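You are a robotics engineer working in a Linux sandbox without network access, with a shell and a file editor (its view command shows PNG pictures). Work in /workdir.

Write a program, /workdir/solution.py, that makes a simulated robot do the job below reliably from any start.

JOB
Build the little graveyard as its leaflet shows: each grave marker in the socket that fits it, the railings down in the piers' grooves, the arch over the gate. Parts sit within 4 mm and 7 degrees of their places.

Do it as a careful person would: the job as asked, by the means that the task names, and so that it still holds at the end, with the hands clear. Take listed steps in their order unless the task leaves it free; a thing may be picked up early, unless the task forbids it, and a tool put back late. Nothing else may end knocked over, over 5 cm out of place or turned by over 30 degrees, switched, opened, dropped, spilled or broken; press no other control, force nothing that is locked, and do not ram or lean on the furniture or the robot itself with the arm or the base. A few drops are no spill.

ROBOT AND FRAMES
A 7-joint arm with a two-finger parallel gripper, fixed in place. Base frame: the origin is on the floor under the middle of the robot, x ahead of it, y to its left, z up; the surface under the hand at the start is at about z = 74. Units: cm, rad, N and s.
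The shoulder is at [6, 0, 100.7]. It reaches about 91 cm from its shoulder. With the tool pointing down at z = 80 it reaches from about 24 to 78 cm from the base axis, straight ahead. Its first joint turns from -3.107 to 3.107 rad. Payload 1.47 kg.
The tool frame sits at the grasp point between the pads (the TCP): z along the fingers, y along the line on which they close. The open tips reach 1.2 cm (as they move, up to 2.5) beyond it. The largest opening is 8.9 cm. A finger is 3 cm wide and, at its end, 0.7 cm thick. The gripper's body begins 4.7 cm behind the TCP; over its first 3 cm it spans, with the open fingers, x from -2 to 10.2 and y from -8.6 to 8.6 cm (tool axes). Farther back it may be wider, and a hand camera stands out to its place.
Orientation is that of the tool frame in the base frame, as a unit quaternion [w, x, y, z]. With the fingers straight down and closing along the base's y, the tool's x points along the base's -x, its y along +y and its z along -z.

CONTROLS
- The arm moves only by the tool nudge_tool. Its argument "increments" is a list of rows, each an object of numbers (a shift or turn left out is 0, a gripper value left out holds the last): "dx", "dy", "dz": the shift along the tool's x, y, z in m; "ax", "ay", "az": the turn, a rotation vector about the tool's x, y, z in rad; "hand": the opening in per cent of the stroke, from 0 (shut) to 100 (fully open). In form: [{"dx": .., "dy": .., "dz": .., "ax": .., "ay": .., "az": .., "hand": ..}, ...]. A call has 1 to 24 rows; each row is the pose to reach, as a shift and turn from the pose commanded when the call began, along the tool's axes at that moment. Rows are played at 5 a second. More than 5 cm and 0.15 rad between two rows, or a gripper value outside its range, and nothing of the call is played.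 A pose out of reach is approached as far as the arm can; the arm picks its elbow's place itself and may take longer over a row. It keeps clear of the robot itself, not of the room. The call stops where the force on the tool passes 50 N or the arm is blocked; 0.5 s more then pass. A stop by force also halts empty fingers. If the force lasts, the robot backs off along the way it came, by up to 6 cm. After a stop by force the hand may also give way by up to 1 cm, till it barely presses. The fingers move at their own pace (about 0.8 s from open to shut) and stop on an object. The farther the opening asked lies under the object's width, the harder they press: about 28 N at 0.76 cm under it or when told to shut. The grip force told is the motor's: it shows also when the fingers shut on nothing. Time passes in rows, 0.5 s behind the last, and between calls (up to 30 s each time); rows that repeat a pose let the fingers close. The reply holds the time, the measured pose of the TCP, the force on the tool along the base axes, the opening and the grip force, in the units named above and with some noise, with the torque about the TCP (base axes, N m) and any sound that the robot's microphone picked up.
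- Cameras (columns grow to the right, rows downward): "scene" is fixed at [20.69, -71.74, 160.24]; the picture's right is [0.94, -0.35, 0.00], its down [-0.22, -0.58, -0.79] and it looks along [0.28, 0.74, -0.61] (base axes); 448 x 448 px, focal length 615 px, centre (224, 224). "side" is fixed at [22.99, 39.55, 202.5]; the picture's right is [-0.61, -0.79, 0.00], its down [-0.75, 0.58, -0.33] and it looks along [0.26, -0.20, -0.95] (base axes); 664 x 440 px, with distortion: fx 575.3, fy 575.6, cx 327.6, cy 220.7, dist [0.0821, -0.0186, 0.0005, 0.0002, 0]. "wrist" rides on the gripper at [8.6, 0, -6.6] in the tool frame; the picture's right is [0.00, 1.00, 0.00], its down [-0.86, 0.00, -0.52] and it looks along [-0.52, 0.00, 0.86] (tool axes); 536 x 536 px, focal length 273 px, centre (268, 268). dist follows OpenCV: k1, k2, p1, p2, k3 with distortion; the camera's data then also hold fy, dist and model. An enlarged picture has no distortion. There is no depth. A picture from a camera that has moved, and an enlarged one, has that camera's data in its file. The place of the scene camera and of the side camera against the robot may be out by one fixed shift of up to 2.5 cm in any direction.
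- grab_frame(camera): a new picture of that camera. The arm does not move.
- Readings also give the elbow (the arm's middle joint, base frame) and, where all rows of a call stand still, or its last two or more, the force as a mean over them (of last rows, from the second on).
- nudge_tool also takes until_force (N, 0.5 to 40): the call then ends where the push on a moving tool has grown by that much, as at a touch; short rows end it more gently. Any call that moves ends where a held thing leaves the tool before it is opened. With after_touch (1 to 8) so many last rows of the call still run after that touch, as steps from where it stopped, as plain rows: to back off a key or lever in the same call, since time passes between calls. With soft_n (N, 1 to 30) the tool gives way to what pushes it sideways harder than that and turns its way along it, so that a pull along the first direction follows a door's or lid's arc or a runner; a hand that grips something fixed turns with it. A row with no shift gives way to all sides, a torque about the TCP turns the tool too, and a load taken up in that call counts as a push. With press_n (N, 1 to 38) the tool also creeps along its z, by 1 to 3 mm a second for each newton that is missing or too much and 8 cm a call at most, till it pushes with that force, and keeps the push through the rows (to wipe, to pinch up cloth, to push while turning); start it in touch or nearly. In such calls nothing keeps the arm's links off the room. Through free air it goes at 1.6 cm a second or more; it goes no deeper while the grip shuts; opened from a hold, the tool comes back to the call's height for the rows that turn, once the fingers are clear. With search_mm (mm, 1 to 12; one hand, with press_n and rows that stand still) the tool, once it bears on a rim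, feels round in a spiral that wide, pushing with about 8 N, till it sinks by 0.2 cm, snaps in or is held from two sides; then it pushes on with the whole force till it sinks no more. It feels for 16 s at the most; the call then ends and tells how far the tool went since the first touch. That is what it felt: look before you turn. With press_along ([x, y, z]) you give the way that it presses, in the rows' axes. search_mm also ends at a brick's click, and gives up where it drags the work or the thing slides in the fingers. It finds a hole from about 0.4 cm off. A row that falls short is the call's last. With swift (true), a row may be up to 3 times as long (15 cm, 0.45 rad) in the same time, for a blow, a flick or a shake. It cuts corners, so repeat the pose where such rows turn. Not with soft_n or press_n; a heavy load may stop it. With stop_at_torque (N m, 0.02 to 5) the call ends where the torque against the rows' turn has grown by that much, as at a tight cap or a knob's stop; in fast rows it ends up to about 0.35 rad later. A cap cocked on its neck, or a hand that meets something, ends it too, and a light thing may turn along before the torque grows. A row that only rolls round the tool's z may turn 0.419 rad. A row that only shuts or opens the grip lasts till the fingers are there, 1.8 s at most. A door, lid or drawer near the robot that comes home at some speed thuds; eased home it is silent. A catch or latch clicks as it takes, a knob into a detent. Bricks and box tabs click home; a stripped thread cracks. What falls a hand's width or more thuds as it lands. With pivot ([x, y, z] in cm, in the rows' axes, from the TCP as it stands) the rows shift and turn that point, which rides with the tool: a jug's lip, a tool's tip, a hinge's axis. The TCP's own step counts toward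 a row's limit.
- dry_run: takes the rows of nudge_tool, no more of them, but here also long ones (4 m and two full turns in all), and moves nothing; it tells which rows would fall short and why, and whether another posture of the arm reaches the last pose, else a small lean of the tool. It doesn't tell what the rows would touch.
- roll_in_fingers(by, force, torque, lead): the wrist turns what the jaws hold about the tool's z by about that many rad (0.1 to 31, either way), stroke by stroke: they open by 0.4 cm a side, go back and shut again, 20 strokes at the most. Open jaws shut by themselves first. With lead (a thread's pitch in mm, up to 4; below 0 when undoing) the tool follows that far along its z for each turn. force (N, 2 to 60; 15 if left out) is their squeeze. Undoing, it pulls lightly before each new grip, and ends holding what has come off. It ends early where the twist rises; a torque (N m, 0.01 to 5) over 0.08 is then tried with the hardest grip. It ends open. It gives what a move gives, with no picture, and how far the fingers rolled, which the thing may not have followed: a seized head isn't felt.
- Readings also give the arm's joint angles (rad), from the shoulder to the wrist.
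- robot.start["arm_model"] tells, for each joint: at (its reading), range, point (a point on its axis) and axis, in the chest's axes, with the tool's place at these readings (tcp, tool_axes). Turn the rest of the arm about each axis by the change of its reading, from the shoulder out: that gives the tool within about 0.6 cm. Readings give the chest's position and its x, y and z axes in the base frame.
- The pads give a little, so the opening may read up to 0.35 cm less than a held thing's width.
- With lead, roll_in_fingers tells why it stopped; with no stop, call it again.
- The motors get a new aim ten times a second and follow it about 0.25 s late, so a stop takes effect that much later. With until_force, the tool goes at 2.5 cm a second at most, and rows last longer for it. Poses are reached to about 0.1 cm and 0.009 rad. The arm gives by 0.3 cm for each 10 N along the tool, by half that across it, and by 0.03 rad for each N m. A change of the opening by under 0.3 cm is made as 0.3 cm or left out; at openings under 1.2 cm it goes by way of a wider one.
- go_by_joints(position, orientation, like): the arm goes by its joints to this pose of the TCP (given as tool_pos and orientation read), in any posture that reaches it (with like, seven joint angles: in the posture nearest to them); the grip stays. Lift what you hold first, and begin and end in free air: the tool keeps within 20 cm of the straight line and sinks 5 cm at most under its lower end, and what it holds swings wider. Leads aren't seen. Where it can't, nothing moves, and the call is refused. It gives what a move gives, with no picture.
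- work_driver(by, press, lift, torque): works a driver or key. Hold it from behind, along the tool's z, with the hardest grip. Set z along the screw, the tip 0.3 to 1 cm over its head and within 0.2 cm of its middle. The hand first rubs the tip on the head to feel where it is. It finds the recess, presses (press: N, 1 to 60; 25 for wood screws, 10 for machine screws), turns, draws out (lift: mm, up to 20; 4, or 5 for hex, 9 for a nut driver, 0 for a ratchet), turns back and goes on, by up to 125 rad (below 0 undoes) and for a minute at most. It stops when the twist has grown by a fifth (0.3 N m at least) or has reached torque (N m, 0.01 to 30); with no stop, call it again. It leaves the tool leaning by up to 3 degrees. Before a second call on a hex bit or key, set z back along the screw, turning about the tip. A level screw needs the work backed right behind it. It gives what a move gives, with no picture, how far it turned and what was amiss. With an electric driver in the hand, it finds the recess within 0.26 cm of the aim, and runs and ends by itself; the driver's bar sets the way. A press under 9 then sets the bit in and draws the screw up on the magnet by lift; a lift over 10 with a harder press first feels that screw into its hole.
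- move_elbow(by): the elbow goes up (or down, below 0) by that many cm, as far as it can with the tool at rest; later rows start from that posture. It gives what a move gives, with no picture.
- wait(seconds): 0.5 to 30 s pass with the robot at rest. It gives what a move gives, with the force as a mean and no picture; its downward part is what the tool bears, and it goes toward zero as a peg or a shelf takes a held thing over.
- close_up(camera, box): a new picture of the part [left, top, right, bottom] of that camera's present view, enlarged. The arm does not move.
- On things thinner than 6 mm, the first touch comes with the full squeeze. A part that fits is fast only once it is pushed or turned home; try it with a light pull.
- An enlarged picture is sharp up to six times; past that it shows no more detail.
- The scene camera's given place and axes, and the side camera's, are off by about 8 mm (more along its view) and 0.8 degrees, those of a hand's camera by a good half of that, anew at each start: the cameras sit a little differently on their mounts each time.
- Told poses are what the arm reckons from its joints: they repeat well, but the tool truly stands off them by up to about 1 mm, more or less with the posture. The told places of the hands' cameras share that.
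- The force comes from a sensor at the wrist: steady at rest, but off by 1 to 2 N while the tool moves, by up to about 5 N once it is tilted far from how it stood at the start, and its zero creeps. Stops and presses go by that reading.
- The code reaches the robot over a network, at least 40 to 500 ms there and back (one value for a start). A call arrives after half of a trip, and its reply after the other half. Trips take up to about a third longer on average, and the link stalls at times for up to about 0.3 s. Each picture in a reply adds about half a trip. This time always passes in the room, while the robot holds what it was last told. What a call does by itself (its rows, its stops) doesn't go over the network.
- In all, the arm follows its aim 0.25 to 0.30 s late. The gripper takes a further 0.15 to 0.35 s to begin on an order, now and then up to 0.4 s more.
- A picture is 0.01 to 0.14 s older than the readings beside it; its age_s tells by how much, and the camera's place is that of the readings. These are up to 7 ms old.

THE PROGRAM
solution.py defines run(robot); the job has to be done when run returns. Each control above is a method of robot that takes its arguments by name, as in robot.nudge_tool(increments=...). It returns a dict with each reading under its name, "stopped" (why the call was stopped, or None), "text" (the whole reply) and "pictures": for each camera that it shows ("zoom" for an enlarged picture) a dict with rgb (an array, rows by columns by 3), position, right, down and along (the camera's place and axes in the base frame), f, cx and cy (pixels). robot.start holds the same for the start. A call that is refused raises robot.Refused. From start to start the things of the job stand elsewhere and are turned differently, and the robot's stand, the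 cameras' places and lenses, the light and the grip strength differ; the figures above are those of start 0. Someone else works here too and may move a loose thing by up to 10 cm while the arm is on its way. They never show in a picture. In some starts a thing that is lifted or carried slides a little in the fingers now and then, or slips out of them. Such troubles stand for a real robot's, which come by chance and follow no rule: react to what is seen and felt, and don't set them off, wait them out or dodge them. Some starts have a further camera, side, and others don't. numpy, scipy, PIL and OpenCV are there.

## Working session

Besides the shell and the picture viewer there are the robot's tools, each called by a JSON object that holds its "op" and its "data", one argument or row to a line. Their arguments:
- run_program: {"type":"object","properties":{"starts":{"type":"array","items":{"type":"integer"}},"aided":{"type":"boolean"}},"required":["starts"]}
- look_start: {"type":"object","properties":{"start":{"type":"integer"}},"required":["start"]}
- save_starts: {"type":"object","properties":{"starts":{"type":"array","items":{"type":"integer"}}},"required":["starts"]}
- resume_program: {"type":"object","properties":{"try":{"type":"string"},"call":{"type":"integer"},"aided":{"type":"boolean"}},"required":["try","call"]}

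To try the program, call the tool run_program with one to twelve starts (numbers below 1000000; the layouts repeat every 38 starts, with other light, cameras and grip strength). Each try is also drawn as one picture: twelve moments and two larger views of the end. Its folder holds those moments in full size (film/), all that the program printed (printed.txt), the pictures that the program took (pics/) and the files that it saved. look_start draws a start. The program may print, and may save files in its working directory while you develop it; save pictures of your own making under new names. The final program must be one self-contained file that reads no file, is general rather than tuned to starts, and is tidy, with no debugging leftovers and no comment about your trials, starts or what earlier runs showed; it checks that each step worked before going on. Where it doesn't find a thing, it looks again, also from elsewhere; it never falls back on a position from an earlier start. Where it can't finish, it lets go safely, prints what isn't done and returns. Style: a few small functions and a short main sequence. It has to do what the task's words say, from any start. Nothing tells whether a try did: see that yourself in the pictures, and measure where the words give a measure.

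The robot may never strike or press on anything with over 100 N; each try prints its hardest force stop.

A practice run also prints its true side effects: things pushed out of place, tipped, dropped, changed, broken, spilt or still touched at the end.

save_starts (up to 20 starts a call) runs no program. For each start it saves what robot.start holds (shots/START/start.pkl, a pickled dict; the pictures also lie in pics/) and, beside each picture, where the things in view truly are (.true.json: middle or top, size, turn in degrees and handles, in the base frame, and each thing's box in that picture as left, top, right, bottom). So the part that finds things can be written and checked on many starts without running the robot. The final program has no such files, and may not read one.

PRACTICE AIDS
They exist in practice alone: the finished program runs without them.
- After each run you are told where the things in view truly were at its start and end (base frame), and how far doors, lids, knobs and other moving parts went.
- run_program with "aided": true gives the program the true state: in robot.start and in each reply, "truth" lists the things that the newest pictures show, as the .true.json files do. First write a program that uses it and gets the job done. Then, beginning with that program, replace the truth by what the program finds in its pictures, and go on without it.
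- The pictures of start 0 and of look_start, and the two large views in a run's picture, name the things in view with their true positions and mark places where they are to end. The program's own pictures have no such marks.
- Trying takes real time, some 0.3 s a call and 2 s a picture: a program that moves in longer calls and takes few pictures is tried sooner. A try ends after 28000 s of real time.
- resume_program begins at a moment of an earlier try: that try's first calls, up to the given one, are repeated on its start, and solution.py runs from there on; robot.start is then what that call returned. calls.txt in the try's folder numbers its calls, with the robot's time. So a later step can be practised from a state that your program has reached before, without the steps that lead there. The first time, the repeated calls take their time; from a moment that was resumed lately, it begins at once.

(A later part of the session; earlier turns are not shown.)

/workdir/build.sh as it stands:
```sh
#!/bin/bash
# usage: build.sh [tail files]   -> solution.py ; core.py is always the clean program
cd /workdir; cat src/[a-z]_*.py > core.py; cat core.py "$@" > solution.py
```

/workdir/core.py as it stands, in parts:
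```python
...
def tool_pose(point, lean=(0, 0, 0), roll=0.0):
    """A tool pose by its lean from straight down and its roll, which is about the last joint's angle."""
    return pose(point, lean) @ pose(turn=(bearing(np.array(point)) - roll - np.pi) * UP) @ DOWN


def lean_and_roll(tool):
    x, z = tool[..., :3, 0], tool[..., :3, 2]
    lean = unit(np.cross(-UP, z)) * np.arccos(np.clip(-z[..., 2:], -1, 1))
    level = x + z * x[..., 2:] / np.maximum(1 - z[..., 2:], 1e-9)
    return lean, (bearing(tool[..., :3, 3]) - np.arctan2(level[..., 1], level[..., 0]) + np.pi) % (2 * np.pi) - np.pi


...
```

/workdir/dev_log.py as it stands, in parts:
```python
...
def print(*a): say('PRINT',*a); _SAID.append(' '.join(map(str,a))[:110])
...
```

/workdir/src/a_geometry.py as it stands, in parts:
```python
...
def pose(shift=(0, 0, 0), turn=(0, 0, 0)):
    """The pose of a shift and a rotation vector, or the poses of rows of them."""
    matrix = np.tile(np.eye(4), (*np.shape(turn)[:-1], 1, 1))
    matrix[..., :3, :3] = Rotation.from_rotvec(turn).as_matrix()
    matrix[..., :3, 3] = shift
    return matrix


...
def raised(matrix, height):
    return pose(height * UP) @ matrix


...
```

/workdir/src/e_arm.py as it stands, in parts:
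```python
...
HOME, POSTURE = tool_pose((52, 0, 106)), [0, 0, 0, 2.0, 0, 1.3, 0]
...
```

{"op": "run_program", "data": {
  "starts": [54,56,58,59,60],
  "aided": true
}}

```text
start 54: the program ran to its end; ended at 1351 s after 498 calls; force stops 0; side effects: none; picture: runs/026_start54/film.png
truly, at the start (base frame, cm): short corner pier middle [51.3, 17.5, 79.0], turned -90.0 degrees; tall gate pier middle [60.8, 25.5, 80.3], turned 0.0 degrees; tall gate pier middle [60.3, -21.5, 80.3], turned -90.0 degrees; short corner pier middle [51.8, 25.0, 79.0], turned 0.0 degrees; fence railing middle [69.3, 18.5, 77.4], turned -90.0 degrees; fence railing middle [69.3, 6.5, 77.4], turned -90.0 degrees; graveyard gate middle [69.3, -4.5, 78.6], turned -90.0 degrees; gate arch middle [71.9, -12.7, 78.0], turned 143.0 degrees; round headstone middle [61.5, -26.3, 78.3], turned -34.0 degrees; pointed obelisk middle [74.1, 6.8, 79.8], turned 70.0 degrees; grave cross middle [49.0, -29.3, 79.0], turned -159.0 degrees; graveyard ground middle [55.8, -3.0, 76.2], turned -90.0 degrees; little graveyard board middle [61.8, -3.0, 75.0], turned -90.0 degrees; little graveyard leaflet middle [89.2, -1.8, 87.3], turned -92.0 degrees
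truly, at the end (base frame, cm): short corner pier middle [50.7, -14.2, 79.6], turned -90.0 degrees; tall gate pier middle [50.7, 0.6, 81.0], turned -90.0 degrees; tall gate pier middle [50.7, -6.6, 81.0], turned -89.0 degrees; short corner pier middle [50.6, 8.2, 79.6], turned -90.0 degrees; fence railing middle [50.7, 4.5, 79.6], turned -89.0 degrees; fence railing middle [50.7, -10.5, 79.6], turned 90.0 degrees; graveyard gate middle [50.6, -3.0, 79.6], turned -90.0 degrees; gate arch middle [50.7, -3.0, 88.7], turned -90.0 degrees; round headstone middle [60.1, 4.8, 78.9], turned 90.0 degrees; pointed obelisk middle [60.0, -3.0, 80.4], turned 150.0 degrees; grave cross middle [60.1, -10.8, 79.6], turned -90.0 degrees; tea towel middle [54.8, -50.3, 76.0], its own corners [[54.2, -63.5, 74.1], [60.8, -52.1, 74.2], [49.1, -39.8, 74.1], [52.1, -58.7, 75.9]], 23% lying open; graveyard ground middle [55.8, -3.0, 76.2], turned -90.0 degrees; little graveyard board middle [61.8, -3.0, 75.0], turned -90.0 degrees
S11/0; RAI(D t0 w6.5 d0.17); it found no way there; nothing moved; a move fell short; it found no way there; nothing moved; S11/0; CRO; OBE; HEA; TAL; TAL; rim1.4; SHO; SHO; RAI; RAI(B t90 w6.5 d0.17); rim0.8; RAI; GAT; rim1.1; ARC; S11/11 [617s]

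start 56: the program ran to its end; ended at 1176 s after 501 calls; force stops 0; side effects: none; picture: runs/026_start56/film.png
truly, at the start (base frame, cm): short corner pier middle [51.3, 17.5, 79.0], turned -90.0 degrees; tall gate pier middle [60.8, 25.5, 80.3], turned 0.0 degrees; tall gate pier middle [60.3, -21.5, 80.3], turned -90.0 degrees; short corner pier middle [51.8, 25.0, 79.0], turned 0.0 degrees; fence railing middle [69.3, 18.5, 77.4], turned -90.0 degrees; fence railing middle [69.3, 6.5, 77.4], turned -90.0 degrees; graveyard gate middle [69.3, -4.5, 78.6], turned -90.0 degrees; gate arch middle [71.3, -21.9, 78.0], turned 157.0 degrees; round headstone middle [61.8, -26.1, 78.3], turned 107.0 degrees; pointed obelisk middle [74.9, -2.5, 79.8], turned -154.0 degrees; grave cross middle [39.2, -17.7, 78.1], turned 44.0 degrees; graveyard ground middle [55.8, -3.0, 76.2], turned -90.0 degrees; little graveyard board middle [61.8, -3.0, 75.0], turned -90.0 degrees
truly, at the end (base frame, cm): short corner pier middle [50.7, -14.2, 79.6], turned -90.0 degrees; tall gate pier middle [50.6, 0.6, 81.0], turned -89.0 degrees; tall gate pier middle [50.7, -6.6, 81.0], turned -90.0 degrees; short corner pier middle [50.6, 8.2, 79.6], turned -90.0 degrees; fence railing middle [50.6, 4.4, 79.6], turned -90.0 degrees; fence railing middle [50.7, -10.4, 79.6], turned 90.0 degrees; graveyard gate middle [50.7, -3.0, 79.6], turned -90.0 degrees; gate arch middle [50.7, -2.9, 88.7], turned -90.0 degrees; round headstone middle [60.1, 4.8, 78.9], turned -90.0 degrees; pointed obelisk middle [60.1, -3.0, 80.4], turned -90.0 degrees; grave cross middle [60.1, -10.8, 79.6], turned 90.0 degrees; tea towel middle [54.8, -50.3, 76.0], its own corners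 [[54.2, -63.5, 74.1], [60.8, -52.1, 74.2], [49.1, -39.8, 74.1], [52.1, -58.7, 75.9]], 23% lying open; graveyard ground middle [55.8, -3.0, 76.2], turned -90.0 degrees; little graveyard board middle [61.8, -3.0, 75.0], turned -90.0 degrees
S11/0; RAI(D t0 w6.5 d0.17); it found no way there; nothing moved; a move fell short; it found no way there; nothing moved; S11/0; CRO; OBE; HEA; slide headstone [ 0.  -0.   0.3] [-0.  0.  0.]; TAL; TAL; SHO; slide short pier [ 0.  -0.   0.2] [-0.  0. -0.]; SHO; RAI; RAI(B t90 w6.5 d0.17); RAI; GAT; ARC; S11/11 [579s]

start 58: the program ran to its end; ended at 923 s after 418 calls; force stops 0; side effects: none; picture: runs/026_start58/film.png
truly, at the start (base frame, cm): short corner pier middle [51.3, 17.5, 79.0], turned -90.0 degrees; tall gate pier middle [60.8, 25.5, 80.3], turned 0.0 degrees; tall gate pier middle [60.3, -21.5, 80.3], turned -90.0 degrees; short corner pier middle [51.8, 25.0, 79.0], turned 0.0 degrees; fence railing middle [69.3, 18.5, 77.4], turned -90.0 degrees; fence railing middle [69.3, 6.5, 77.4], turned -90.0 degrees; graveyard gate middle [69.3, -4.5, 78.6], turned -90.0 degrees; gate arch middle [71.9, -14.0, 78.0], turned 25.0 degrees; round headstone middle [64.2, -26.1, 78.3], turned 10.0 degrees; pointed obelisk middle [60.9, 13.4, 79.8], turned 149.0 degrees; grave cross middle [38.6, 4.6, 78.1], turned -34.0 degrees
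truly, at the end (base frame, cm): short corner pier middle [50.6, -14.2, 79.6], turned -90.0 degrees; tall gate pier middle [50.6, 0.7, 81.0], turned -90.0 degrees; tall gate pier middle [50.7, -6.6, 81.0], turned -90.0 degrees; short corner pier middle [50.6, 8.2, 79.6], turned -90.0 degrees; fence railing middle [50.6, 4.5, 79.6], turned -90.0 degrees; fence railing middle [50.7, -10.3, 79.6], turned -90.0 degrees; graveyard gate middle [50.6, -3.0, 79.6], turned -90.0 degrees; gate arch middle [50.6, -2.9, 88.7], turned 90.0 degrees; round headstone middle [60.0, 4.8, 78.9], turned 90.0 degrees; pointed obelisk middle [60.1, -3.0, 80.4], turned 150.0 degrees; grave cross middle [60.0, -10.7, 79.6], turned 90.0 degrees; tea towel middle [54.8, -50.3, 76.0], its own corners [[54.2, -63.5, 74.1], [60.8, -52.1, 74.2], [49.1, -39.8, 74.1], [52.1, -58.7, 75.9]], 23% lying open; graveyard ground middle [55.8, -3.0, 76.2], turned -90.0 degrees; little graveyard board middle [61.8, -3.0, 75.0], turned -90.0 degrees
S11/0; GAT(D t0 w4.7 d0.17); it found no way there; nothing moved; CRO; OBE; HEA; slide headstone [-0.   0.   0.2] [ 0. -1. -0.]; rim1.5; TAL; TAL; SHO; SHO; RAI; slide railing [-0.   0.   0.4] [ 0.  0. -0.]; RAI; GAT(B t90 w4.7 d0.17); GAT; ARC; S11/11 [452s]

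start 59: the program ran to its end; ended at 1436 s after 597 calls; force stops 0; side effects: none; picture: runs/026_start59/film.png
truly, at the start (base frame, cm): short corner pier middle [51.3, 27.5, 79.0], turned -90.0 degrees; tall gate pier middle [60.8, 35.5, 80.3], turned 0.0 degrees; tall gate pier middle [60.3, -11.5, 80.3], turned -90.0 degrees; short corner pier middle [51.8, 35.0, 79.0], turned 0.0 degrees; fence railing middle [69.3, 28.5, 77.4], turned -90.0 degrees; fence railing middle [69.3, 16.5, 77.4], turned -90.0 degrees; graveyard gate middle [69.3, 5.5, 78.6], turned -90.0 degrees; gate arch middle [69.3, -10.6, 78.0], turned 135.0 degrees; round headstone middle [69.9, -23.9, 78.3], turned 119.0 degrees; pointed obelisk middle [61.2, 29.0, 79.8], turned -54.0 degrees; grave cross middle [36.7, 6.5, 78.1], turned -109.0 degrees; graveyard ground middle [55.8, 7.0, 76.2], turned -90.0 degrees; little graveyard board middle [61.8, 7.0, 75.0], turned -90.0 degrees
truly, at the end (base frame, cm): short corner pier middle [50.7, -4.2, 79.6], turned -90.0 degrees; tall gate pier middle [50.7, 10.7, 81.0], turned -90.0 degrees; tall gate pier middle [50.6, 3.4, 81.0], turned -90.0 degrees; short corner pier middle [50.7, 18.2, 79.6], turned -90.0 degrees; fence railing middle [50.7, 14.4, 79.6], turned -90.0 degrees; fence railing middle [50.7, -0.4, 79.6], turned -89.0 degrees; graveyard gate middle [50.6, 7.0, 79.6], turned -90.0 degrees; gate arch middle [50.7, 7.0, 88.7], turned 90.0 degrees; round headstone middle [60.1, 14.8, 78.9], turned 90.0 degrees; pointed obelisk middle [60.1, 7.0, 80.4], turned -150.0 degrees; grave cross middle [60.0, -0.8, 79.6], turned 90.0 degrees; tea towel middle [54.8, -40.3, 76.0], its own corners [[54.1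, -53.5, 74.1], [60.7, -42.1, 74.2], [49.1, -29.8, 74.1], [52.1, -48.7, 75.9]], 23% lying open; graveyard ground middle [55.8, 7.0, 76.2], turned -90.0 degrees; little graveyard board middle [61.8, 7.0, 75.0], turned -90.0 degrees; little graveyard leaflet middle [89.4, 4.0, 87.3], turned -91.0 degrees
S11/0; ARC(D t0 w1.9 d0.55); RAI(D t0 w6.5 d0.17); CRO; slide cross [ 0.  -0.   0.5] [-0. -0.  0.]; OBE; HEA; slide headstone [0.  0.  0.6] [-0. -0. -0.]; TAL; slide tall pier [-0.  -0.  -0.2] [-0. -1. -0.]; TAL; SHO; SHO; RAI; RAI(B t90 w6.5 d0.17); a move was stopped: stopped in row 12: the held thing left the tool; the commanded pose is now the measured on; S11/8; RAI(B t90 w6.5 d0.17); rim0.8; RAI; a move was stopped: stopped in row 6: the held thing left the tool; the commanded pose is now the measured one; S11/8; RAI; GAT; rim1.1; ARC(B t95 w1.9 d0.35); ARC; S11/11 [641s]

start 60: the program ran to its end; ended at 1010 s after 434 calls; force stops 0; side effects: none; picture: runs/026_start60/film.png
truly, at the start (base frame, cm): short corner pier middle [51.3, 7.5, 79.0], turned -90.0 degrees; tall gate pier middle [60.8, 15.5, 80.3], turned 0.0 degrees; tall gate pier middle [60.3, -31.5, 80.3], turned -90.0 degrees; short corner pier middle [51.8, 15.0, 79.0], turned 0.0 degrees; fence railing middle [69.3, 8.5, 77.4], turned -90.0 degrees; fence railing middle [69.3, -3.5, 77.4], turned -90.0 degrees; graveyard gate middle [69.3, -14.5, 78.6], turned -90.0 degrees; gate arch middle [68.2, -34.6, 78.0], turned 23.0 degrees; round headstone middle [59.9, -35.1, 78.3], turned -157.0 degrees; pointed obelisk middle [76.4, -0.8, 79.8], turned -91.0 degrees; grave cross middle [54.8, -39.6, 79.0], turned 159.0 degrees
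truly, at the end (base frame, cm): short corner pier middle [50.7, -24.2, 79.6], turned -91.0 degrees; tall gate pier middle [50.6, -9.4, 81.0], turned -90.0 degrees; tall gate pier middle [50.7, -16.6, 81.0], turned -90.0 degrees; short corner pier middle [50.7, -1.8, 79.6], turned -90.0 degrees; fence railing middle [50.7, -5.6, 79.6], turned -90.0 degrees; fence railing middle [50.7, -20.4, 79.6], turned -90.0 degrees; graveyard gate middle [50.6, -13.0, 79.6], turned -90.0 degrees; gate arch middle [50.7, -13.0, 88.7], turned 90.0 degrees; round headstone middle [60.0, -5.2, 78.9], turned -90.0 degrees; pointed obelisk middle [60.0, -13.0, 80.4], turned -30.0 degrees; grave cross middle [60.0, -20.8, 79.6], turned 90.0 degrees; tea towel middle [54.8, -60.3, 76.0], its own corners [[54.2, -73.5, 74.1], [60.8, -62.1, 74.2], [49.1, -49.8, 74.1], [52.1, -68.7, 75.9]], 23% lying open; graveyard ground middle [55.8, -13.0, 76.2], turned -90.0 degrees; little graveyard board middle [61.8, -13.0, 75.0], turned -90.0 degrees
S11/0; RAI(D t0 w6.5 d0.17); it found no way there; nothing moved; CRO; OBE; rim1.5; HEA; TAL; TAL; SHO; SHO; rim1.4; rim1.4; rim1.6; RAI; RAI(B t90 w6.5 d0.17); slide railing [-0.1  0.   0.1] [0. 0. 0.]; RAI; GAT; ARC; S11/11 [487s]
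```

```bash
cd /workdir && for s in 54 58 60; do n=$(grep -n "no way" runs/026_start$s/log.txt | head -1 | cut -d: -f1); if [ -n "$n" ]; then echo "--- $s"; sed -n "$((n-6)),$((n+18))p" runs/026_start$s/log.txt | grep -v "fit p\|FOUND" | cut -c1-300; fi; done; grep -h SHORT runs/026_*/log.txt | sed 's/.*SHORT//' | cut -c1-120 | sed 's/[0-9.]\+/N/g' | sort | uniq -c
```

```text
--- 54
  t287 c95 deepen op None uf 3 -> [67.08  6.57 78.18] err [ 0.   -0.05  0.2 ] rot 0.2 F [-0.2 -0.3  0.7] w 7.88 q3567 [-0.1  0.2 -0.9  0. ] TOUCH  
  t288 c96 move op None uf None -> [67.09  6.57 78.41] err [ 0.01  0.   -0.01] rot 0.0 F [-0.1 -0.3  0.2] w 7.88 q3567 [-0.1  0.2 -0.9  0. ]   
  t291 c97 pick op 0 uf None -> [67.09  6.57 78.43] err [0.01 0.   0.01] rot 0.1 F [-0.2 -0.2  0. ] w 6.44 q3567 [-0.1  0.2 -0.9  0. ]   
  t294 c98 pick op None uf None -> [67.13  6.6  91.62] err [0.05 0.03 0.03] rot 0.0 F [-0.3 -0.4 -0.1] w 6.44 q3567 [-0.1  0.3 -0.6 -0.1]   
  t296 c99 travel op None uf None -> [67.14  6.59 91.61] err [0.05 0.01 0.01] rot 0.0 F [-0.2 -0.3  0.1] w 6.44 q3567 [-0.1  0.3 -0.6 -0.1]   
  t298 c100 travel op None uf None -> [ 67.05   6.63 105.92] err [-0.06  0.05 -0.08] rot 0.1 F [-0.2 -1.1 -0.3] w 6.44 q3567 [-0.5  1.1 -0.3 -0.9]   
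PRINT it found no way there; nothing moved
  t306 c103 move op None uf None -> [43.26  1.73 93.71] err [5.48 1.14 2.73] rot 23.3 F [ 0.1  0.3 -0.6] w 6.44 q3567 [ 1.7  1.9 -1.7 -3.1]   SHORT row 2 (row 2: joint 6, 7 at its end (1 is at the shoulder); short by 0.8 cm and 0.07 rad)
PRINT a move fell short
  t308 c104 let_go op 0 uf None -> [43.27  1.76 93.76] err [0.01 0.03 0.05] rot 0.0 F [-0.1  0.5 -0.5] w 6.44 q3567 [ 1.7  1.9 -1.7 -3.1]   
  t309 c105 travel op None uf None -> [43.23  1.85 94.16] err [-0.03  0.12 -4.47] rot 0.0 F [ 0.   0.5 -1. ] w 6.44 q3567 [ 1.7  1.9 -1.7 -3.1]   SHORT row 1 (row 1: joint 6, 7 at its end (1 is at the shoulder); short by 2.1 cm and 0.0 rad)
  t311 c106 travel op None uf None -> [43.07  1.91 94.54] err [ -0.16   0.06 -11.46] rot 0.6 F [-0.2  0.3 -0.8] w 6.44 q3567 [ 1.7  1.9 -1.7 -3.1]   SHORT row 1 (row 1: joint 6, 7 at its end (1 is at the shoulder); short by 2.6 cm and 0.0 rad)
PRINT it found no way there; nothing moved
  t313 c108 move op None uf None -> [37.75 -2.95 98.58] err [-0.04 -0.   -0.05] rot 0.1 F [-0.1  0.5 -0.7] w 6.44 q3567 [ 1.9  2.1 -1.7 -3.1]   
  t330 c111 let_go op None uf 4 -> [37.85 -2.85 77.69] err [0.06 0.1  0.06] rot 0.1 F [0.4 0.6 2. ] w 6.44 q3567 [ 1.2  1.7 -1.3 -2.6]   
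  t333 c112 let_go op 7.44 uf None -> [37.75 -2.89 77.58] err [-0.04  0.06 -0.05] rot 0.1 F [-0.1  0.5 -0.6] w 7.44 q3567 [ 1.2  1.7 -1.3 -2.6]   
  t336 c113 run op None uf None -> [37.12 -0.96 91.32] err [-0.03 -0.01  0.01] rot 0.0 F [-0.1  0.5 -0.7] w 7.44 q3567 [ 1.7  2.  -1.5 -2.9]   
== survey call 113 [201s]
  t338 c114 travel op None uf None -> [37.15 -0.99 98.37] err [ 0.   -0.04  0.01] rot 0.2 F [-0.1  0.6 -0.5] w 7.44 q3567 [ 1.9  2.1 -1.6 -3. ]   
  t340 c115 travel op None uf None -> [ 37.11  -1.   100.31] err [-0.04 -0.04 -5.69] rot 0.2 F [-0.2  0.4 -0.7] w 7.44 q3567 [ 1.9  2.1 -1.7 -3.1]   SHORT row 1 (row 1: joint 6, 7 at its end (1 is at the shoulder); short by 0.6 cm and 0.0 rad)
  t350 c117 move op 8.9 uf None -> [56.3  27.4  98.25] err [ 0.    0.04 -0.11] rot 0.3 F [-0.5  0.3  0.2] w 8.84 q3567 [ 0.3 -0.1  1.3 -1.3]   
  t355 c119 travel op 8.9 uf None -> [67.85 21.21 98.33] err [ 0.01  0.02 -0.03] rot 0.3 F [-0.5  0.1 -0.1] w 8.84 q3567 [ 0.  -0.   1.4  0. ]   
  t361 c121 travel op 8.9 uf None -> [62.51  9.2  98.37] err [ 0.   -0.04  0.01] rot 0.3 F [-0.6  0.2 -0.2] w 8.84 q3567 [-0.2  0.1  1.2  1.3]   
  t365 c123 travel op 8.9 uf None -> [ 58.87 -12.52  98.52] err [-0.06  0.    0.16] rot 0.1 F [-0.5  0.1 -0.3] w 8.84 q3567 [-0.4  0.1  1.2  1.3]   
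  t368 c125 move op None uf None -> [ 58.95 -12.45  98.34] err [ 0.02  0.07 -0.02] rot 0.1 F [-0.3  0.2 -0.2] w 8.84 q3567 [-0.4  0.1  1.2  1.3]   
--- 58
  t261 c111 deepen op None uf 3 -> [66.74 -4.51 80.43] err [-0.04  0.01 -0.08] rot 0.1 F [ 0.3  0.4 -0.2] w 6.09 q3567 [-0.5  2.9  0.5 -2.7]   
  t262 c112 move op None uf None -> [66.75 -4.5  80.57] err [ 0.01  0.01 -0.02] rot 0.0 F [ 0.3  0.3 -0.3] w 6.09 q3567 [-0.5  2.9  0.5 -2.7]   
  t264 c113 pick op 0 uf None -> [66.75 -4.5  80.57] err [ 0.01  0.01 -0.02] rot 0.0 F [ 0.4  0.4 -0.5] w 4.68 q3567 [-0.5  2.9  0.5 -2.7]   
  t268 c114 pick op None uf None -> [66.71 -4.5  93.79] err [-0.03  0.01  0.05] rot 0.0 F [ 0.2  0.5 -0.4] w 4.68 q3567 [-0.6  2.7  0.2 -2.6]   
  t269 c115 travel op None uf None -> [66.71 -4.5  93.78] err [-0.02  0.01  0.02] rot 0.0 F [ 0.3  0.4 -0.4] w 4.68 q3567 [-0.6  2.7  0.2 -2.6]   
  t270 c116 travel op None uf None -> [ 66.78  -4.49 106.03] err [0.05 0.01 0.03] rot 0.2 F [ 0.3  0.4 -0.6] w 4.68 q3567 [-0.3  1.8 -0.1 -1.8]   
PRINT it found no way there; nothing moved
  t278 c119 move op None uf None -> [37.82 -7.42 90.99] err [-0.02  0.02 -0.05] rot 0.2 F [ 0.1 -0.1 -0.4] w 4.68 q3567 [-0.3  0.4  1.2  0.9]   
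   slide [ 0.03 -0.    0.06] [ 0.1 -0.   0. ] | true-est [-0.    0.27 -0.02] tilt 90 est 90.0 yaw 0
  t289 c122 lower op None uf 4 -> [37.87 -7.38 77.32] err [ 0.03  0.07 -0.03] rot 0.1 F [ 0.1  0.1 -0.5] w 4.68 q3567 [-0.2  0.7  0.9  0.5]   
   lower to 0.50 got 0.47
  t291 c123 lower op None uf 4 -> [37.87 -7.43 76.83] err [0.03 0.02 0.68] rot 0.1 F [0.1 0.  0.5] w 4.68 q3567 [-0.2  0.7  0.8  0.5] TOUCH  
   lower to -0.70 got -0.02
  t293 c124 put op 5.7 uf None -> [37.87 -7.43 76.83] err [0. 0. 0.] rot 0.0 F [ 0.1  0.  -0.2] w 5.67 q3567 [-0.2  0.7  0.8  0.5]   
  t296 c125 put op None uf None -> [37.88 -9.78 91.01] err [ 0.   -0.05 -0.03] rot 0.0 F [-0.1 -0.1 -0.4] w 5.67 q3567 [-0.3  0.4  1.2  0.8]   
  t300 c126 travel op None uf None -> [ 33.26 -11.01  93.48] err [-0.02  0.01 -0.  ] rot 0.1 F [ 0.2  0.3 -0.3] w 5.67 q3567 [0.1 0.  1.1 1.9]   
  t304 c128 travel op None uf None -> [ 42.34 -11.08  93.46] err [ 0.04 -0.01 -0.02] rot 0.5 F [ 0.1  0.2 -0.3] w 5.67 q3567 [-0.1 -0.   1.   0.6]   
  t308 c130 travel op None uf None -> [43.89 -2.23 93.46] err [ 0.   -0.03 -0.02] rot 0.3 F [ 0.1  0.1 -0.4] w 5.67 q3567 [-0.1 -0.   1.  -0.6]   
  t312 c132 travel op None uf None -> [35.36  0.88 93.48] err [-0.05  0.   -0.  ] rot 0.4 F [ 0.3  0.1 -0.6] w 5.67 q3567 [-0.3 -0.2  1.1 -1.7]   
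   sift p41 examine gate 0.72 at [37.9 -5.6 74.2] | true-est [ 0.01  0.21 -0.04] tilt 90 est 90.0 yaw 0
   sift p41 <genexpr> gate 0.72 at [37.9 -5.6 74.2] | true-est [ 0.01  0.21 -0.04] tilt 90 est 90.0 yaw 0
== cross A [38.7  4.6 78. ] tilt 0 w 1.0 d 1.0 tip 0.0 pick lean 0 roll 0.7 cam -0.0 put lean 0 roll -1.8 cam 0.0 goal [ 60.  -10.8  77.1] call 133 [195s]
--- 60
  t275 c109 deepen op None uf 3 -> [67.04 -3.48 78.14] err [-0.04  0.04  0.21] rot 0.1 F [0.5 0.  0.3] w 7.88 q3567 [-0.5  2.9  0.6 -2.7] TOUCH  
  t277 c110 move op None uf None -> [67.02 -3.49 78.36] err [-0.02 -0.01 -0.02] rot 0.2 F [ 0.5 -0.2 -0.2] w 7.88 q3567 [-0.5  2.9  0.6 -2.7]   
  t279 c111 pick op 0 uf None -> [67.03 -3.48 78.36] err [-0.01  0.   -0.01] rot 0.1 F [ 0.2 -0.3 -0.1] w 6.45 q3567 [-0.5  2.9  0.6 -2.7]   
  t282 c112 pick op None uf None -> [67.02 -3.5  91.65] err [-0.02 -0.02  0.08] rot 0.1 F [ 0.4 -0.1 -0.2] w 6.45 q3567 [-0.6  2.7  0.3 -2.6]   
  t284 c113 travel op None uf None -> [67.02 -3.5  91.63] err [-0.01 -0.01  0.04] rot 0.1 F [ 0.4  0.  -0.3] w 6.45 q3567 [-0.6  2.7  0.3 -2.6]   
  t286 c114 travel op None uf None -> [ 66.94  -3.48 105.92] err [-0.09  0.01 -0.08] rot 0.1 F [ 0.1 -0.2 -1.9] w 6.45 q3567 [-0.4  1.8 -0.1 -1.8]   
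PRINT it found no way there; nothing moved
  t295 c117 move op None uf None -> [37.85 -9.56 91.04] err [ 0.09 -0.04  0.07] rot 0.3 F [0.  0.1 0.2] w 6.45 q3567 [ 0.4 -0.5  0.9 -1.3]   
  t297 c119 move op None uf None -> [37.79 -9.49 90.94] err [ 0.03  0.03 -0.03] rot 0.3 F [0.  0.  0.2] w 6.45 q3567 [ 0.4 -0.5  0.9 -1.3]   
   slide [0.04 0.   0.06] [-0.  -0.2  0.1] | true-est [ 0.   -0.14  0.06] tilt 91 est 90.5 yaw 0
  t309 c122 lower op None uf 4 -> [37.7  -9.55 76.95] err [-0.05 -0.03 -0.06] rot 0.4 F [ 0.1 -0.1  0.4] w 6.45 q3567 [ 0.4 -1.   0.6 -0.7]   
   lower to 0.50 got 0.45
  t311 c123 lower op None uf 4 -> [37.7  -9.56 76.54] err [-0.05 -0.04  0.73] rot 0.4 F [-0.1 -0.3  0.7] w 6.45 q3567 [ 0.4 -1.1  0.6 -0.7] TOUCH  
   lower to -0.70 got 0.04
  t314 c124 put op 7.5 uf None -> [37.7  -9.55 76.54] err [0.   0.01 0.  ] rot 0.0 F [ 0.  -0.2  0.5] w 7.43 q3567 [ 0.4 -1.1  0.6 -0.7]   
  t317 c125 put op None uf None -> [37.73 -7.26 90.98] err [-0.01 -0.01 -0.  ] rot 0.0 F [ 0.  -0.1  0.3] w 7.43 q3567 [ 0.4 -0.5  1.  -1.3]   
  t320 c126 travel op None uf None -> [36.28 -3.54 93.42] err [ 0.01 -0.01  0.02] rot 0.3 F [0.1 0.  0.5] w 7.43 q3567 [ 0.   0.   1.  -1.9]   
  t324 c128 travel op None uf None -> [44.2  -7.78 93.35] err [-0.04 -0.03 -0.05] rot 0.4 F [ 0.1 -0.1  0.5] w 7.43 q3567 [ 0.2  0.1  1.  -0.6]   
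  t328 c130 travel op None uf None -> [ 41.47 -16.31  93.36] err [ 0.03  0.01 -0.04] rot 0.3 F [ 0.1 -0.1  0.3] w 7.43 q3567 [0.2 0.  1.  0.5]   
  t333 c132 travel op None uf None -> [ 32.49 -15.02  93.4 ] err [-0.03  0.   -0.  ] rot 0.2 F [ 0.1 -0.3  0.4] w 7.43 q3567 [0.3 0.2 1.1 1.7]   
   sift p41 examine railing 0.86 at [ 37.7 -10.4  74.2] | true-est [ 0.02 -0.13  0.01] tilt 90 est 90.2 yaw 0
   sift p41 <genexpr> railing 0.86 at [ 37.7 -10.4  74.2] | true-est [ 0.02 -0.13  0.01] tilt 90 est 90.2 yaw 0
      8  row N (row N: joint N, N at its end (N is at the shoulder); short by N cm and N rad)
```

```bash
cd /workdir && cat > dev_short.py <<'EOF'


def run(robot):
    s = robot.start
    def P(s):
        w, x, y, z = s["orientation"]
        return pose(s["tool_pos"], Rotation.from_quat([x, y, z, w]).as_rotvec())
    now = P(s)
    print(s['joint angles'], s['tool_pos'], s['width'], np.round(np.hstack(lean_and_roll(now)),2))
    def go(name, T, like=POSTURE):
        x, y, z, w = Rotation.from_matrix(T[:3, :3]).as_quat().tolist()
        try:
            r = robot.go_by_joints(position=T[:3, 3].tolist(), orientation=[w, x, y, z], **({'like': like} if like else {}))
            print(name, 'OK', r['t'], r['joint angles'], r['width'], r['stopped'])
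            return True
        except robot.Refused as e:
            print(name, 'refused', e)
    lean = lean_and_roll(now)[0]
    go('home', HOME)
    go('home nolike', HOME, None)
    go('home z96', raised(HOME, -10))
    go('down here', tool_pose((60, -4.5, 100)))
    go('half', tool_pose((60, -4.5, 106), lean / 2))
    go('home', HOME)
EOF
./build.sh dev_short.py
```

```text
(no output)
```

{"op": "resume_program", "data": {
  "try": "026_start54",
  "call": 100
}}

```text
start 54: the program ran to its end; ended at 301 s after 6 calls; force stops 0; side effects: gy railing1 is still touched; picture: runs/027_start54/film.png
truly, at the start (base frame, cm): short corner pier middle [51.3, 17.5, 79.0], turned -90.0 degrees; tall gate pier middle [60.8, 25.5, 80.3], turned 0.0 degrees; tall gate pier middle [60.3, -21.5, 80.3], turned -90.0 degrees; short corner pier middle [51.8, 25.0, 79.0], turned 0.0 degrees; fence railing middle [69.3, 18.5, 77.4], turned -90.0 degrees; fence railing middle [69.3, 6.5, 77.4], turned -90.0 degrees; graveyard gate middle [69.3, -4.5, 78.6], turned -90.0 degrees; gate arch middle [71.9, -12.7, 78.0], turned 143.0 degrees; round headstone middle [61.5, -26.3, 78.3], turned -34.0 degrees; pointed obelisk middle [74.1, 6.8, 79.8], turned 70.0 degrees; grave cross middle [49.0, -29.3, 79.0], turned -159.0 degrees; graveyard ground middle [55.8, -3.0, 76.2], turned -90.0 degrees; little graveyard board middle [61.8, -3.0, 75.0], turned -90.0 degrees; little graveyard leaflet middle [89.2, -1.8, 87.3], turned -92.0 degrees
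truly, at the end (base frame, cm): short corner pier middle [51.3, 17.5, 79.0], turned -90.0 degrees; tall gate pier middle [60.8, 25.5, 80.3], turned 0.0 degrees; tall gate pier middle [60.3, -21.5, 80.3], turned -90.0 degrees; short corner pier middle [51.8, 25.0, 79.0], turned 0.0 degrees; fence railing middle [69.3, 18.5, 77.4], turned -90.0 degrees; fence railing middle [69.3, 6.5, 104.5], turned -90.0 degrees; graveyard gate middle [69.3, -4.5, 78.6], turned -90.0 degrees; gate arch middle [71.9, -12.7, 78.0], turned 143.0 degrees; round headstone middle [61.5, -26.3, 78.3], turned -34.0 degrees; pointed obelisk middle [74.1, 6.8, 79.8], turned 70.0 degrees; grave cross middle [49.0, -29.3, 79.0], turned -159.0 degrees; little graveyard leaflet middle [89.2, -1.8, 87.3], turned -92.0 degrees; little graveyard board middle [61.8, -3.0, 75.0], turned -90.0 degrees; graveyard ground middle [55.8, -3.0, 76.2], turned -90.0 degrees
[0.773, 0.096, -0.466, 2.155, 1.122, -0.269, -0.916] [67.07, 6.61, 105.92] 6.44 [ 0.   -1.05  0.    0.1 ]
home refused it found no way there; nothing moved
home nolike refused it found no way there; nothing moved
home z96 refused it found no way there; nothing moved
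down here refused it found no way there; nothing moved
half refused it found no way there; nothing moved
home refused it found no way there; nothing moved
```

```bash
cd /workdir && n=$(grep -n "== railing D" runs/026_start59/log.txt | head -1 | cut -d: -f1); sed -n "$n,$((n+22))p" runs/026_start59/log.txt | grep -v "fit p\|FOUND" | cut -c1-220; grep -n go_by runs/026_start59/calls.txt; grep -h "^== .* [BD] " runs/02[236]_*/log.txt | cut -c1-150
```

```text
== railing D [69.3 16.6 77.5] tilt 0 w 6.5 d 0.17 tip 0.0 pick lean 60 roll 0.3 cam 0.9 put lean 30 roll 1.4 cam -0.5 goal [37.8 -3.  74.2] call 131 [199s]
  t338 c133 travel op 7.9 uf None -> [60.2  16.67 90.59] err [-0.    0.1   0.02] rot 0.2 F [-0.1  0.2  0.1] w 7.84 q3567 [ 1.  -2.3  0.6  2.3]   
  t340 c135 move op None uf None -> [60.34 16.58 90.58] err [0.03 0.03 0.03] rot 0.3 F [-0.1  0.4  0.4] w 7.84 q3567 [ 1.  -2.3  0.6  2.3]   
  t349 c137 pick op None uf 6.0 -> [67.21 16.61 78.38] err [-0.01  0.05 -0.02] rot 0.3 F [0.2 0.4 0.4] w 7.84 q3567 [ 0.8 -2.6  0.8  2.3]   
  t351 c139 move op None uf None -> [67.19 16.58 78.37] err [-0.05  0.04 -0.03] rot 0.4 F [-0.1  0.3  0.4] w 7.84 q3567 [ 0.8 -2.6  0.8  2.3]   
  t353 c140 deepen op None uf 3 -> [67.17 16.59 78.15] err [-0.05  0.04  0.2 ] rot 0.5 F [0.  0.3 0.5] w 7.84 q3567 [ 0.8 -2.6  0.8  2.3] TOUCH  
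  t355 c141 move op None uf None -> [67.17 16.64 78.34] err [ 0.    0.05 -0.05] rot 0.2 F [0.2 0.3 0.4] w 7.84 q3567 [ 0.8 -2.6  0.8  2.3]   
  t357 c142 pick op 0 uf None -> [67.19 16.61 78.36] err [ 0.02  0.01 -0.02] rot 0.2 F [0.1 0.3 0.4] w 6.44 q3567 [ 0.8 -2.6  0.8  2.3]   
  t360 c143 pick op None uf None -> [67.14 16.62 91.57] err [-0.03  0.02  0.01] rot 0.2 F [0.  0.7 0.3] w 6.44 q3567 [ 0.9 -2.2  0.6  2.1]   
  t361 c144 travel op None uf None -> [67.13 16.62 91.56] err [-0.03  0.01 -0.01] rot 0.1 F [0.1 0.6 0.2] w 6.44 q3567 [ 0.9 -2.2  0.6  2.1]   
  t363 c145 travel op None uf None -> [ 67.05  16.67 106.03] err [-0.1   0.06  0.03] rot 0.1 F [0.3 0.5 0. ] w 6.44 q3567 [ 1.  -1.6  0.3  1.6]   
  t372 c147 move op None uf None -> [37.89 -6.41 90.89] err [ 0.01  0.08 -0.03] rot 0.3 F [0.3 0.1 0.2] w 6.44 q3567 [-0.2  0.4  1.2  0.8]   
   slide [ 0.05 -0.06  0.04] [-0.2  0.2 -0.4] | true-est [0.01 0.05 0.11] tilt 90 est 90.1 yaw 0
  t383 c150 lower op None uf 4 -> [37.82 -6.38 76.98] err [0.   0.09 0.02] rot 0.2 F [0.1 0.  0.4] w 6.44 q3567 [-0.2  0.7  0.8  0.5]   
   lower to 0.50 got 0.53
  t385 c151 lower op None uf 4 -> [37.8  -6.38 76.54] err [-0.02  0.09  0.78] rot 0.2 F [ 0.  -0.1  0.7] w 6.44 q3567 [-0.2  0.7  0.8  0.5] TOUCH  
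2:2 4.7 s go_by_joints
146:146 366.3 s go_by_joints
410:410 1001.7 s go_by_joints
== obelisk D [73.7 -3.7 75.9] tilt 96 w 1.95 d 0.55 tip 0.0 pick lean 4 roll 0.7 cam -0.1 put lean 10 roll 1.3 cam -0.2 goal [ 37.8 -13.   75.3] call 
== gate D [69.2 15.5 79. ] tilt 0 w 4.7 d 0.17 tip 0.0 pick lean 60 roll 0.3 cam 0.9 put lean 30 roll -1.0 cam -0.5 goal [37.7 17.  74.5] call 107 [20
== gate B [37.7 19.3 74.4] tilt 90 w 4.7 d 0.17 tip 0.0 pick lean 40 roll -1.0 cam -0.6 put lean 50 roll 0.6 cam 0.8 goal [69.2 38.4 76.3] call 319 [4
== gate B [69.2 38.4 79. ] tilt 0 w 4.7 d 1.0 tip 0.0 pick lean 10 roll 0.5 cam 0.2 put lean 10 roll 0.4 cam 0.2 goal [69.2 26.4 76.3] call 355 [466s]
== gate D [69.3 -4.4 78.7] tilt 1 w 4.7 d 0.17 tip 0.0 pick lean 61 roll -0.1 cam 0.9 put lean 30 roll -1.5 cam -0.5 goal [37.8 -3.  74.2] call 88 [20
== gate B [38.1 -5.  74.2] tilt 90 w 4.7 d 0.17 tip 0.0 pick lean 40 roll -1.3 cam -0.6 put lean 50 roll 0.3 cam 0.8 goal [69.2 18.6 76.1] call 390 [5
== gate D [64.8 16.6 76.2] tilt 90 w 4.7 d 0.35 tip 0.0 pick lean 3 roll -0.0 cam 0.0 put lean 0 roll 1.7 cam -0.0 goal [37.8 -3.  74.2] call 478 [648
== gate B [37.7 -0.3 74.2] tilt 90 w 4.7 d 0.17 tip 0.0 pick lean 40 roll -1.5 cam -0.6 put lean 50 roll 0.3 cam 0.8 goal [69.2 18.6 76.1] call 506 [6
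== gate B [66.9 24.  75.7] tilt 93 w 4.7 d 0.17 tip 0.0 pick lean 44 roll -1.2 cam -0.7 put lean 50 roll 0.3 cam 0.8 goal [69.2 18.6 76.1] call 593 [7
== arch D [70.2 -0.9 78. ] tilt 0 w 1.9 d 0.55 tip -0.35 pick lean 43 roll 1.0 cam -0.3 put lean 55 roll 1.2 cam 0.8 goal [37.8 17.  74.9] call 96 [19
== gate D [69.3  5.5 78.7] tilt 0 w 4.7 d 0.17 tip 0.0 pick lean 60 roll 0.1 cam 0.9 put lean 30 roll 1.6 cam -0.5 goal [37.8  7.  74.2] call 126 [233
== railing D [72.  16.5 75.7] tilt 104 w 6.5 d 0.17 tip 0.0 pick lean 6 roll 0.2 cam 0.1 put lean 20 roll -1.2 cam 0.3 goal [37.8  7.  74.2] call 481 
== railing B [37.7  9.7 74.2] tilt 90 w 6.5 d 0.17 tip 0.0 pick lean 30 roll -1.2 cam -0.5 put lean 60 roll 0.4 cam 0.9 goal [69.3 28.5 74.8] call 515
== gate B [38.9 -1.3 74.2] tilt 90 w 4.7 d 0.17 tip 0.0 pick lean 40 roll 1.4 cam -0.6 put lean 50 roll 0.4 cam 0.8 goal [69.3 28.5 76. ] call 579 [72
== arch B [37.6 19.8 74.8] tilt 95 w 1.9 d 0.35 tip 0.0 pick lean 59 roll 1.0 cam 0.9 put lean 61 roll -1.3 cam -0.3 goal [37.8 17.  73.9] call 702 [8
== arch D [ 71.3 -21.8  78.1] tilt 0 w 1.9 d 0.55 tip 0.35 pick lean 43 roll -1.1 cam -0.3 put lean 55 roll -0.8 cam 0.8 goal [37.8 -3.  75. ] call 94
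== gate D [69.2 -4.4 78.8] tilt 0 w 4.7 d 0.17 tip 0.0 pick lean 60 roll -0.1 cam 0.9 put lean 30 roll -1.2 cam -0.5 goal [37.7  7.  74.3] call 125 [2
== gate B [37.9  5.  74.2] tilt 90 w 4.7 d 0.17 tip 0.0 pick lean 40 roll -1.1 cam -0.6 put lean 50 roll 0.3 cam 0.8 goal [69.2 18.6 76.1] call 515 [6
== gate D [65.1 26.2 75.1] tilt 90 w 6.25 d 0.2 tip 0.0 pick lean 0 roll 0.4 cam -0.0 put lean 0 roll 0.3 cam 0.0 goal [37.7  7.  74.3] call 614 [738s
== gate B [37.7 10.8 74.2] tilt 90 w 4.7 d 0.17 tip 0.0 pick lean 40 roll -1.1 cam -0.6 put lean 50 roll 0.3 cam 0.8 goal [69.2 18.6 76.1] call 677 [8
== arch B [37.6 -5.7 74.8] tilt 94 w 1.9 d 0.35 tip 0.0 pick lean 58 roll -0.6 cam 0.8 put lean 61 roll -1.0 cam -0.3 goal [37.7  7.  74. ] call 733 [
== arch B [36.3  7.4 74.8] tilt 95 w 1.9 d 0.35 tip 0.0 pick lean 57 roll -0.6 cam 0.8 put lean 62 roll 1.4 cam -0.3 goal [ 37.8 -13.   74. ] call 789
== railing D [74.3  1.5 77.5] tilt 1 w 6.5 d 0.17 tip 0.0 pick lean 61 roll 0.0 cam 0.9 put lean 30 roll -1.7 cam -0.5 goal [42.8 -8.  74.2] call 86 [
== railing B [42.8 -5.2 74.2] tilt 90 w 6.5 d 0.17 tip 0.0 pick lean 40 roll -1.7 cam -0.6 put lean 50 roll 0.2 cam 0.8 goal [74.3 13.5 74.8] call 287
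== railing D [69.3  6.6 77.5] tilt 1 w 6.5 d 0.17 tip 0.0 pick lean 61 roll 0.1 cam 0.9 put lean 30 roll -1.6 cam -0.5 goal [37.8 -3.  74.2] call 88 [
== railing D [ 36.  -10.4  74.2] tilt 90 w 6.5 d 0.35 tip 0.0 pick lean 0 roll -0.6 cam 0.0 put lean 0 roll -1.6 cam 0.0 goal [37.8 -3.  74.2] call 39
== railing B [37.8 -0.4 74.2] tilt 90 w 6.5 d 0.17 tip 0.0 pick lean 40 roll -1.5 cam -0.6 put lean 50 roll 0.3 cam 0.8 goal [69.2 18.6 74.8] call 418
== railing D [69.2 16.5 77.5] tilt 1 w 6.5 d 0.17 tip 0.0 pick lean 59 roll 0.3 cam 0.9 put lean 30 roll 1.7 cam -0.5 goal [37.8  7.  74.2] call 99 [2
== railing B [37.8  4.2 74.2] tilt 90 w 6.5 d 0.17 tip 0.0 pick lean 40 roll 1.7 cam -0.6 put lean 50 roll 0.4 cam 0.8 goal [69.3 28.5 74.8] call 294 
== gate D [69.3 -4.4 78.8] tilt 0 w 4.7 d 0.17 tip 0.0 pick lean 60 roll -0.1 cam 0.9 put lean 30 roll -1.5 cam -0.5 goal [37.7 -3.  74.3] call 94 [23
== gate B [38.  -4.7 74.2] tilt 90 w 4.7 d 0.17 tip 0.0 pick lean 40 roll -1.3 cam -0.6 put lean 50 roll 0.3 cam 0.8 goal [69.2 18.6 76.1] call 432 [6
== gate D [69.3 -4.5 78.7] tilt 1 w 4.7 d 0.17 tip 0.0 pick lean 61 roll -0.1 cam 0.9 put lean 30 roll 1.3 cam -0.5 goal [37.8 -3.  74.2] call 104 [26
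== gate B [37.9 -5.6 74.2] tilt 90 w 4.7 d 0.17 tip 0.0 pick lean 40 roll 1.3 cam -0.6 put lean 50 roll 0.3 cam 0.8 goal [69.3 18.5 76.1] call 725 [10
== gate D [73.2 18.5 75.7] tilt 99 w 4.7 d 0.17 tip 0.0 pick lean 1 roll 0.3 cam 0.0 put lean 10 roll -1.6 cam 0.2 goal [37.8 -3.  74.2] call 816 [118
== gate B [37.8 -0.4 74.2] tilt 90 w 4.7 d 0.17 tip 0.0 pick lean 40 roll -1.5 cam -0.6 put lean 50 roll 0.3 cam 0.8 goal [69.3 18.5 76.1] call 850 [1
== arch D [ 69.3 -10.5  78.1] tilt 0 w 1.9 d 0.55 tip 0.17 pick lean 52 roll -0.6 cam -0.3 put lean 55 roll 1.5 cam 0.8 goal [37.8 17.  75. ] call 97 
== gate D [69.3  5.5 78.8] tilt 0 w 4.7 d 0.17 tip 0.0 pick lean 60 roll 0.1 cam 0.9 put lean 30 roll 1.3 cam -0.5 goal [37.8 -3.  74.3] call 130 [270
== cross D [38.1  2.9 74.7] tilt 93 w 4.0 d 0.35 tip 0.0 pick lean 3 roll 0.5 cam -0.1 put lean 0 roll 1.7 cam 0.0 goal [37.8  7.  74.8] call 472 [730
== gate B [ 38.7 -11.4  74.2] tilt 90 w 4.7 d 0.17 tip 0.0 pick lean 40 roll 1.2 cam -0.6 put lean 50 roll 0.4 cam 0.8 goal [69.3 28.6 76.1] call 708 
== arch B [34.8 17.2 74.8] tilt 94 w 1.9 d 0.35 tip 0.0 pick lean 57 roll 1.6 cam 0.8 put lean 62 roll -1.0 cam -0.3 goal [37.8  7.  74. ] call 765 [1
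== railing D [69.3 -3.5 77.5] tilt 0 w 6.5 d 0.17 tip 0.0 pick lean 60 roll -0.1 cam 0.9 put lean 30 roll -1.9 cam -0.5 goal [ 37.8 -13.   74.2] call 
== railing B [ 38.8 -14.2  74.2] tilt 90 w 6.5 d 0.17 tip 0.0 pick lean 30 roll -1.4 cam -0.5 put lean 60 roll 0.1 cam 0.9 goal [69.2  8.5 74.9] call 
== railing D [69.3  6.6 77.6] tilt 0 w 6.5 d 0.17 tip 0.0 pick lean 60 roll 0.1 cam 0.9 put lean 30 roll -1.6 cam -0.5 goal [37.8 -2.9 74.2] call 86 [
== railing B [38.3 -4.2 74.3] tilt 90 w 6.5 d 0.17 tip 0.0 pick lean 40 roll -1.3 cam -0.6 put lean 50 roll 0.3 cam 0.8 goal [69.3 18.6 74.9] call 366
== railing D [69.2  6.5 77.5] tilt 0 w 6.5 d 0.17 tip 0.0 pick lean 60 roll 0.1 cam 0.9 put lean 30 roll -1.6 cam -0.5 goal [37.8 -2.9 74.2] call 98 [
== railing B [38.4 -3.8 74.2] tilt 90 w 6.5 d 0.17 tip 0.0 pick lean 40 roll -1.3 cam -0.6 put lean 50 roll 0.3 cam 0.8 goal [69.3 18.5 74.9] call 377
== gate D [69.3 -4.5 78.8] tilt 0 w 4.7 d 0.17 tip 0.0 pick lean 60 roll -0.1 cam 0.9 put lean 30 roll 1.3 cam -0.5 goal [37.8 -3.  74.3] call 102 [16
== gate B [37.9 -5.6 74.2] tilt 90 w 4.7 d 0.17 tip 0.0 pick lean 40 roll 1.3 cam -0.6 put lean 50 roll 0.3 cam 0.8 goal [69.3 18.5 76.1] call 318 [35
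== arch D [ 69.3 -10.5  78. ] tilt 0 w 1.9 d 0.55 tip 0.17 pick lean 52 roll -0.6 cam -0.3 put lean 55 roll 1.5 cam 0.8 goal [37.8 17.  74.9] call 98 
== railing D [69.3 16.6 77.5] tilt 0 w 6.5 d 0.17 tip 0.0 pick lean 60 roll 0.3 cam 0.9 put lean 30 roll 1.4 cam -0.5 goal [37.8 -3.  74.2] call 131 [
== railing B [37.8 -5.6 74.2] tilt 90 w 6.5 d 0.17 tip 0.0 pick lean 40 roll 1.4 cam -0.6 put lean 50 roll 0.4 cam 0.8 goal [69.3 28.6 74.8] call 317 
== railing B [37.3 -2.7 74.2] tilt 90 w 6.5 d 0.17 tip 0.0 pick lean 40 roll 1.7 cam -0.6 put lean 50 roll 0.4 cam 0.8 goal [69.3 28.6 74.8] call 377 
== arch B [34.7 17.2 74.7] tilt 95 w 1.9 d 0.35 tip 0.0 pick lean 57 roll 1.6 cam 0.8 put lean 62 roll -1.0 cam -0.3 goal [37.8  7.  73.9] call 515 [5
== railing D [69.3 -3.5 77.5] tilt 0 w 6.5 d 0.17 tip 0.0 pick lean 60 roll -0.1 cam 0.9 put lean 30 roll -1.9 cam -0.5 goal [ 37.8 -13.   74.2] call 
== railing B [ 37.7 -10.4  74.2] tilt 90 w 6.5 d 0.17 tip 0.0 pick lean 30 roll -1.9 cam -0.5 put lean 60 roll 0.1 cam 0.9 goal [69.3  8.5 74.9] call 
```

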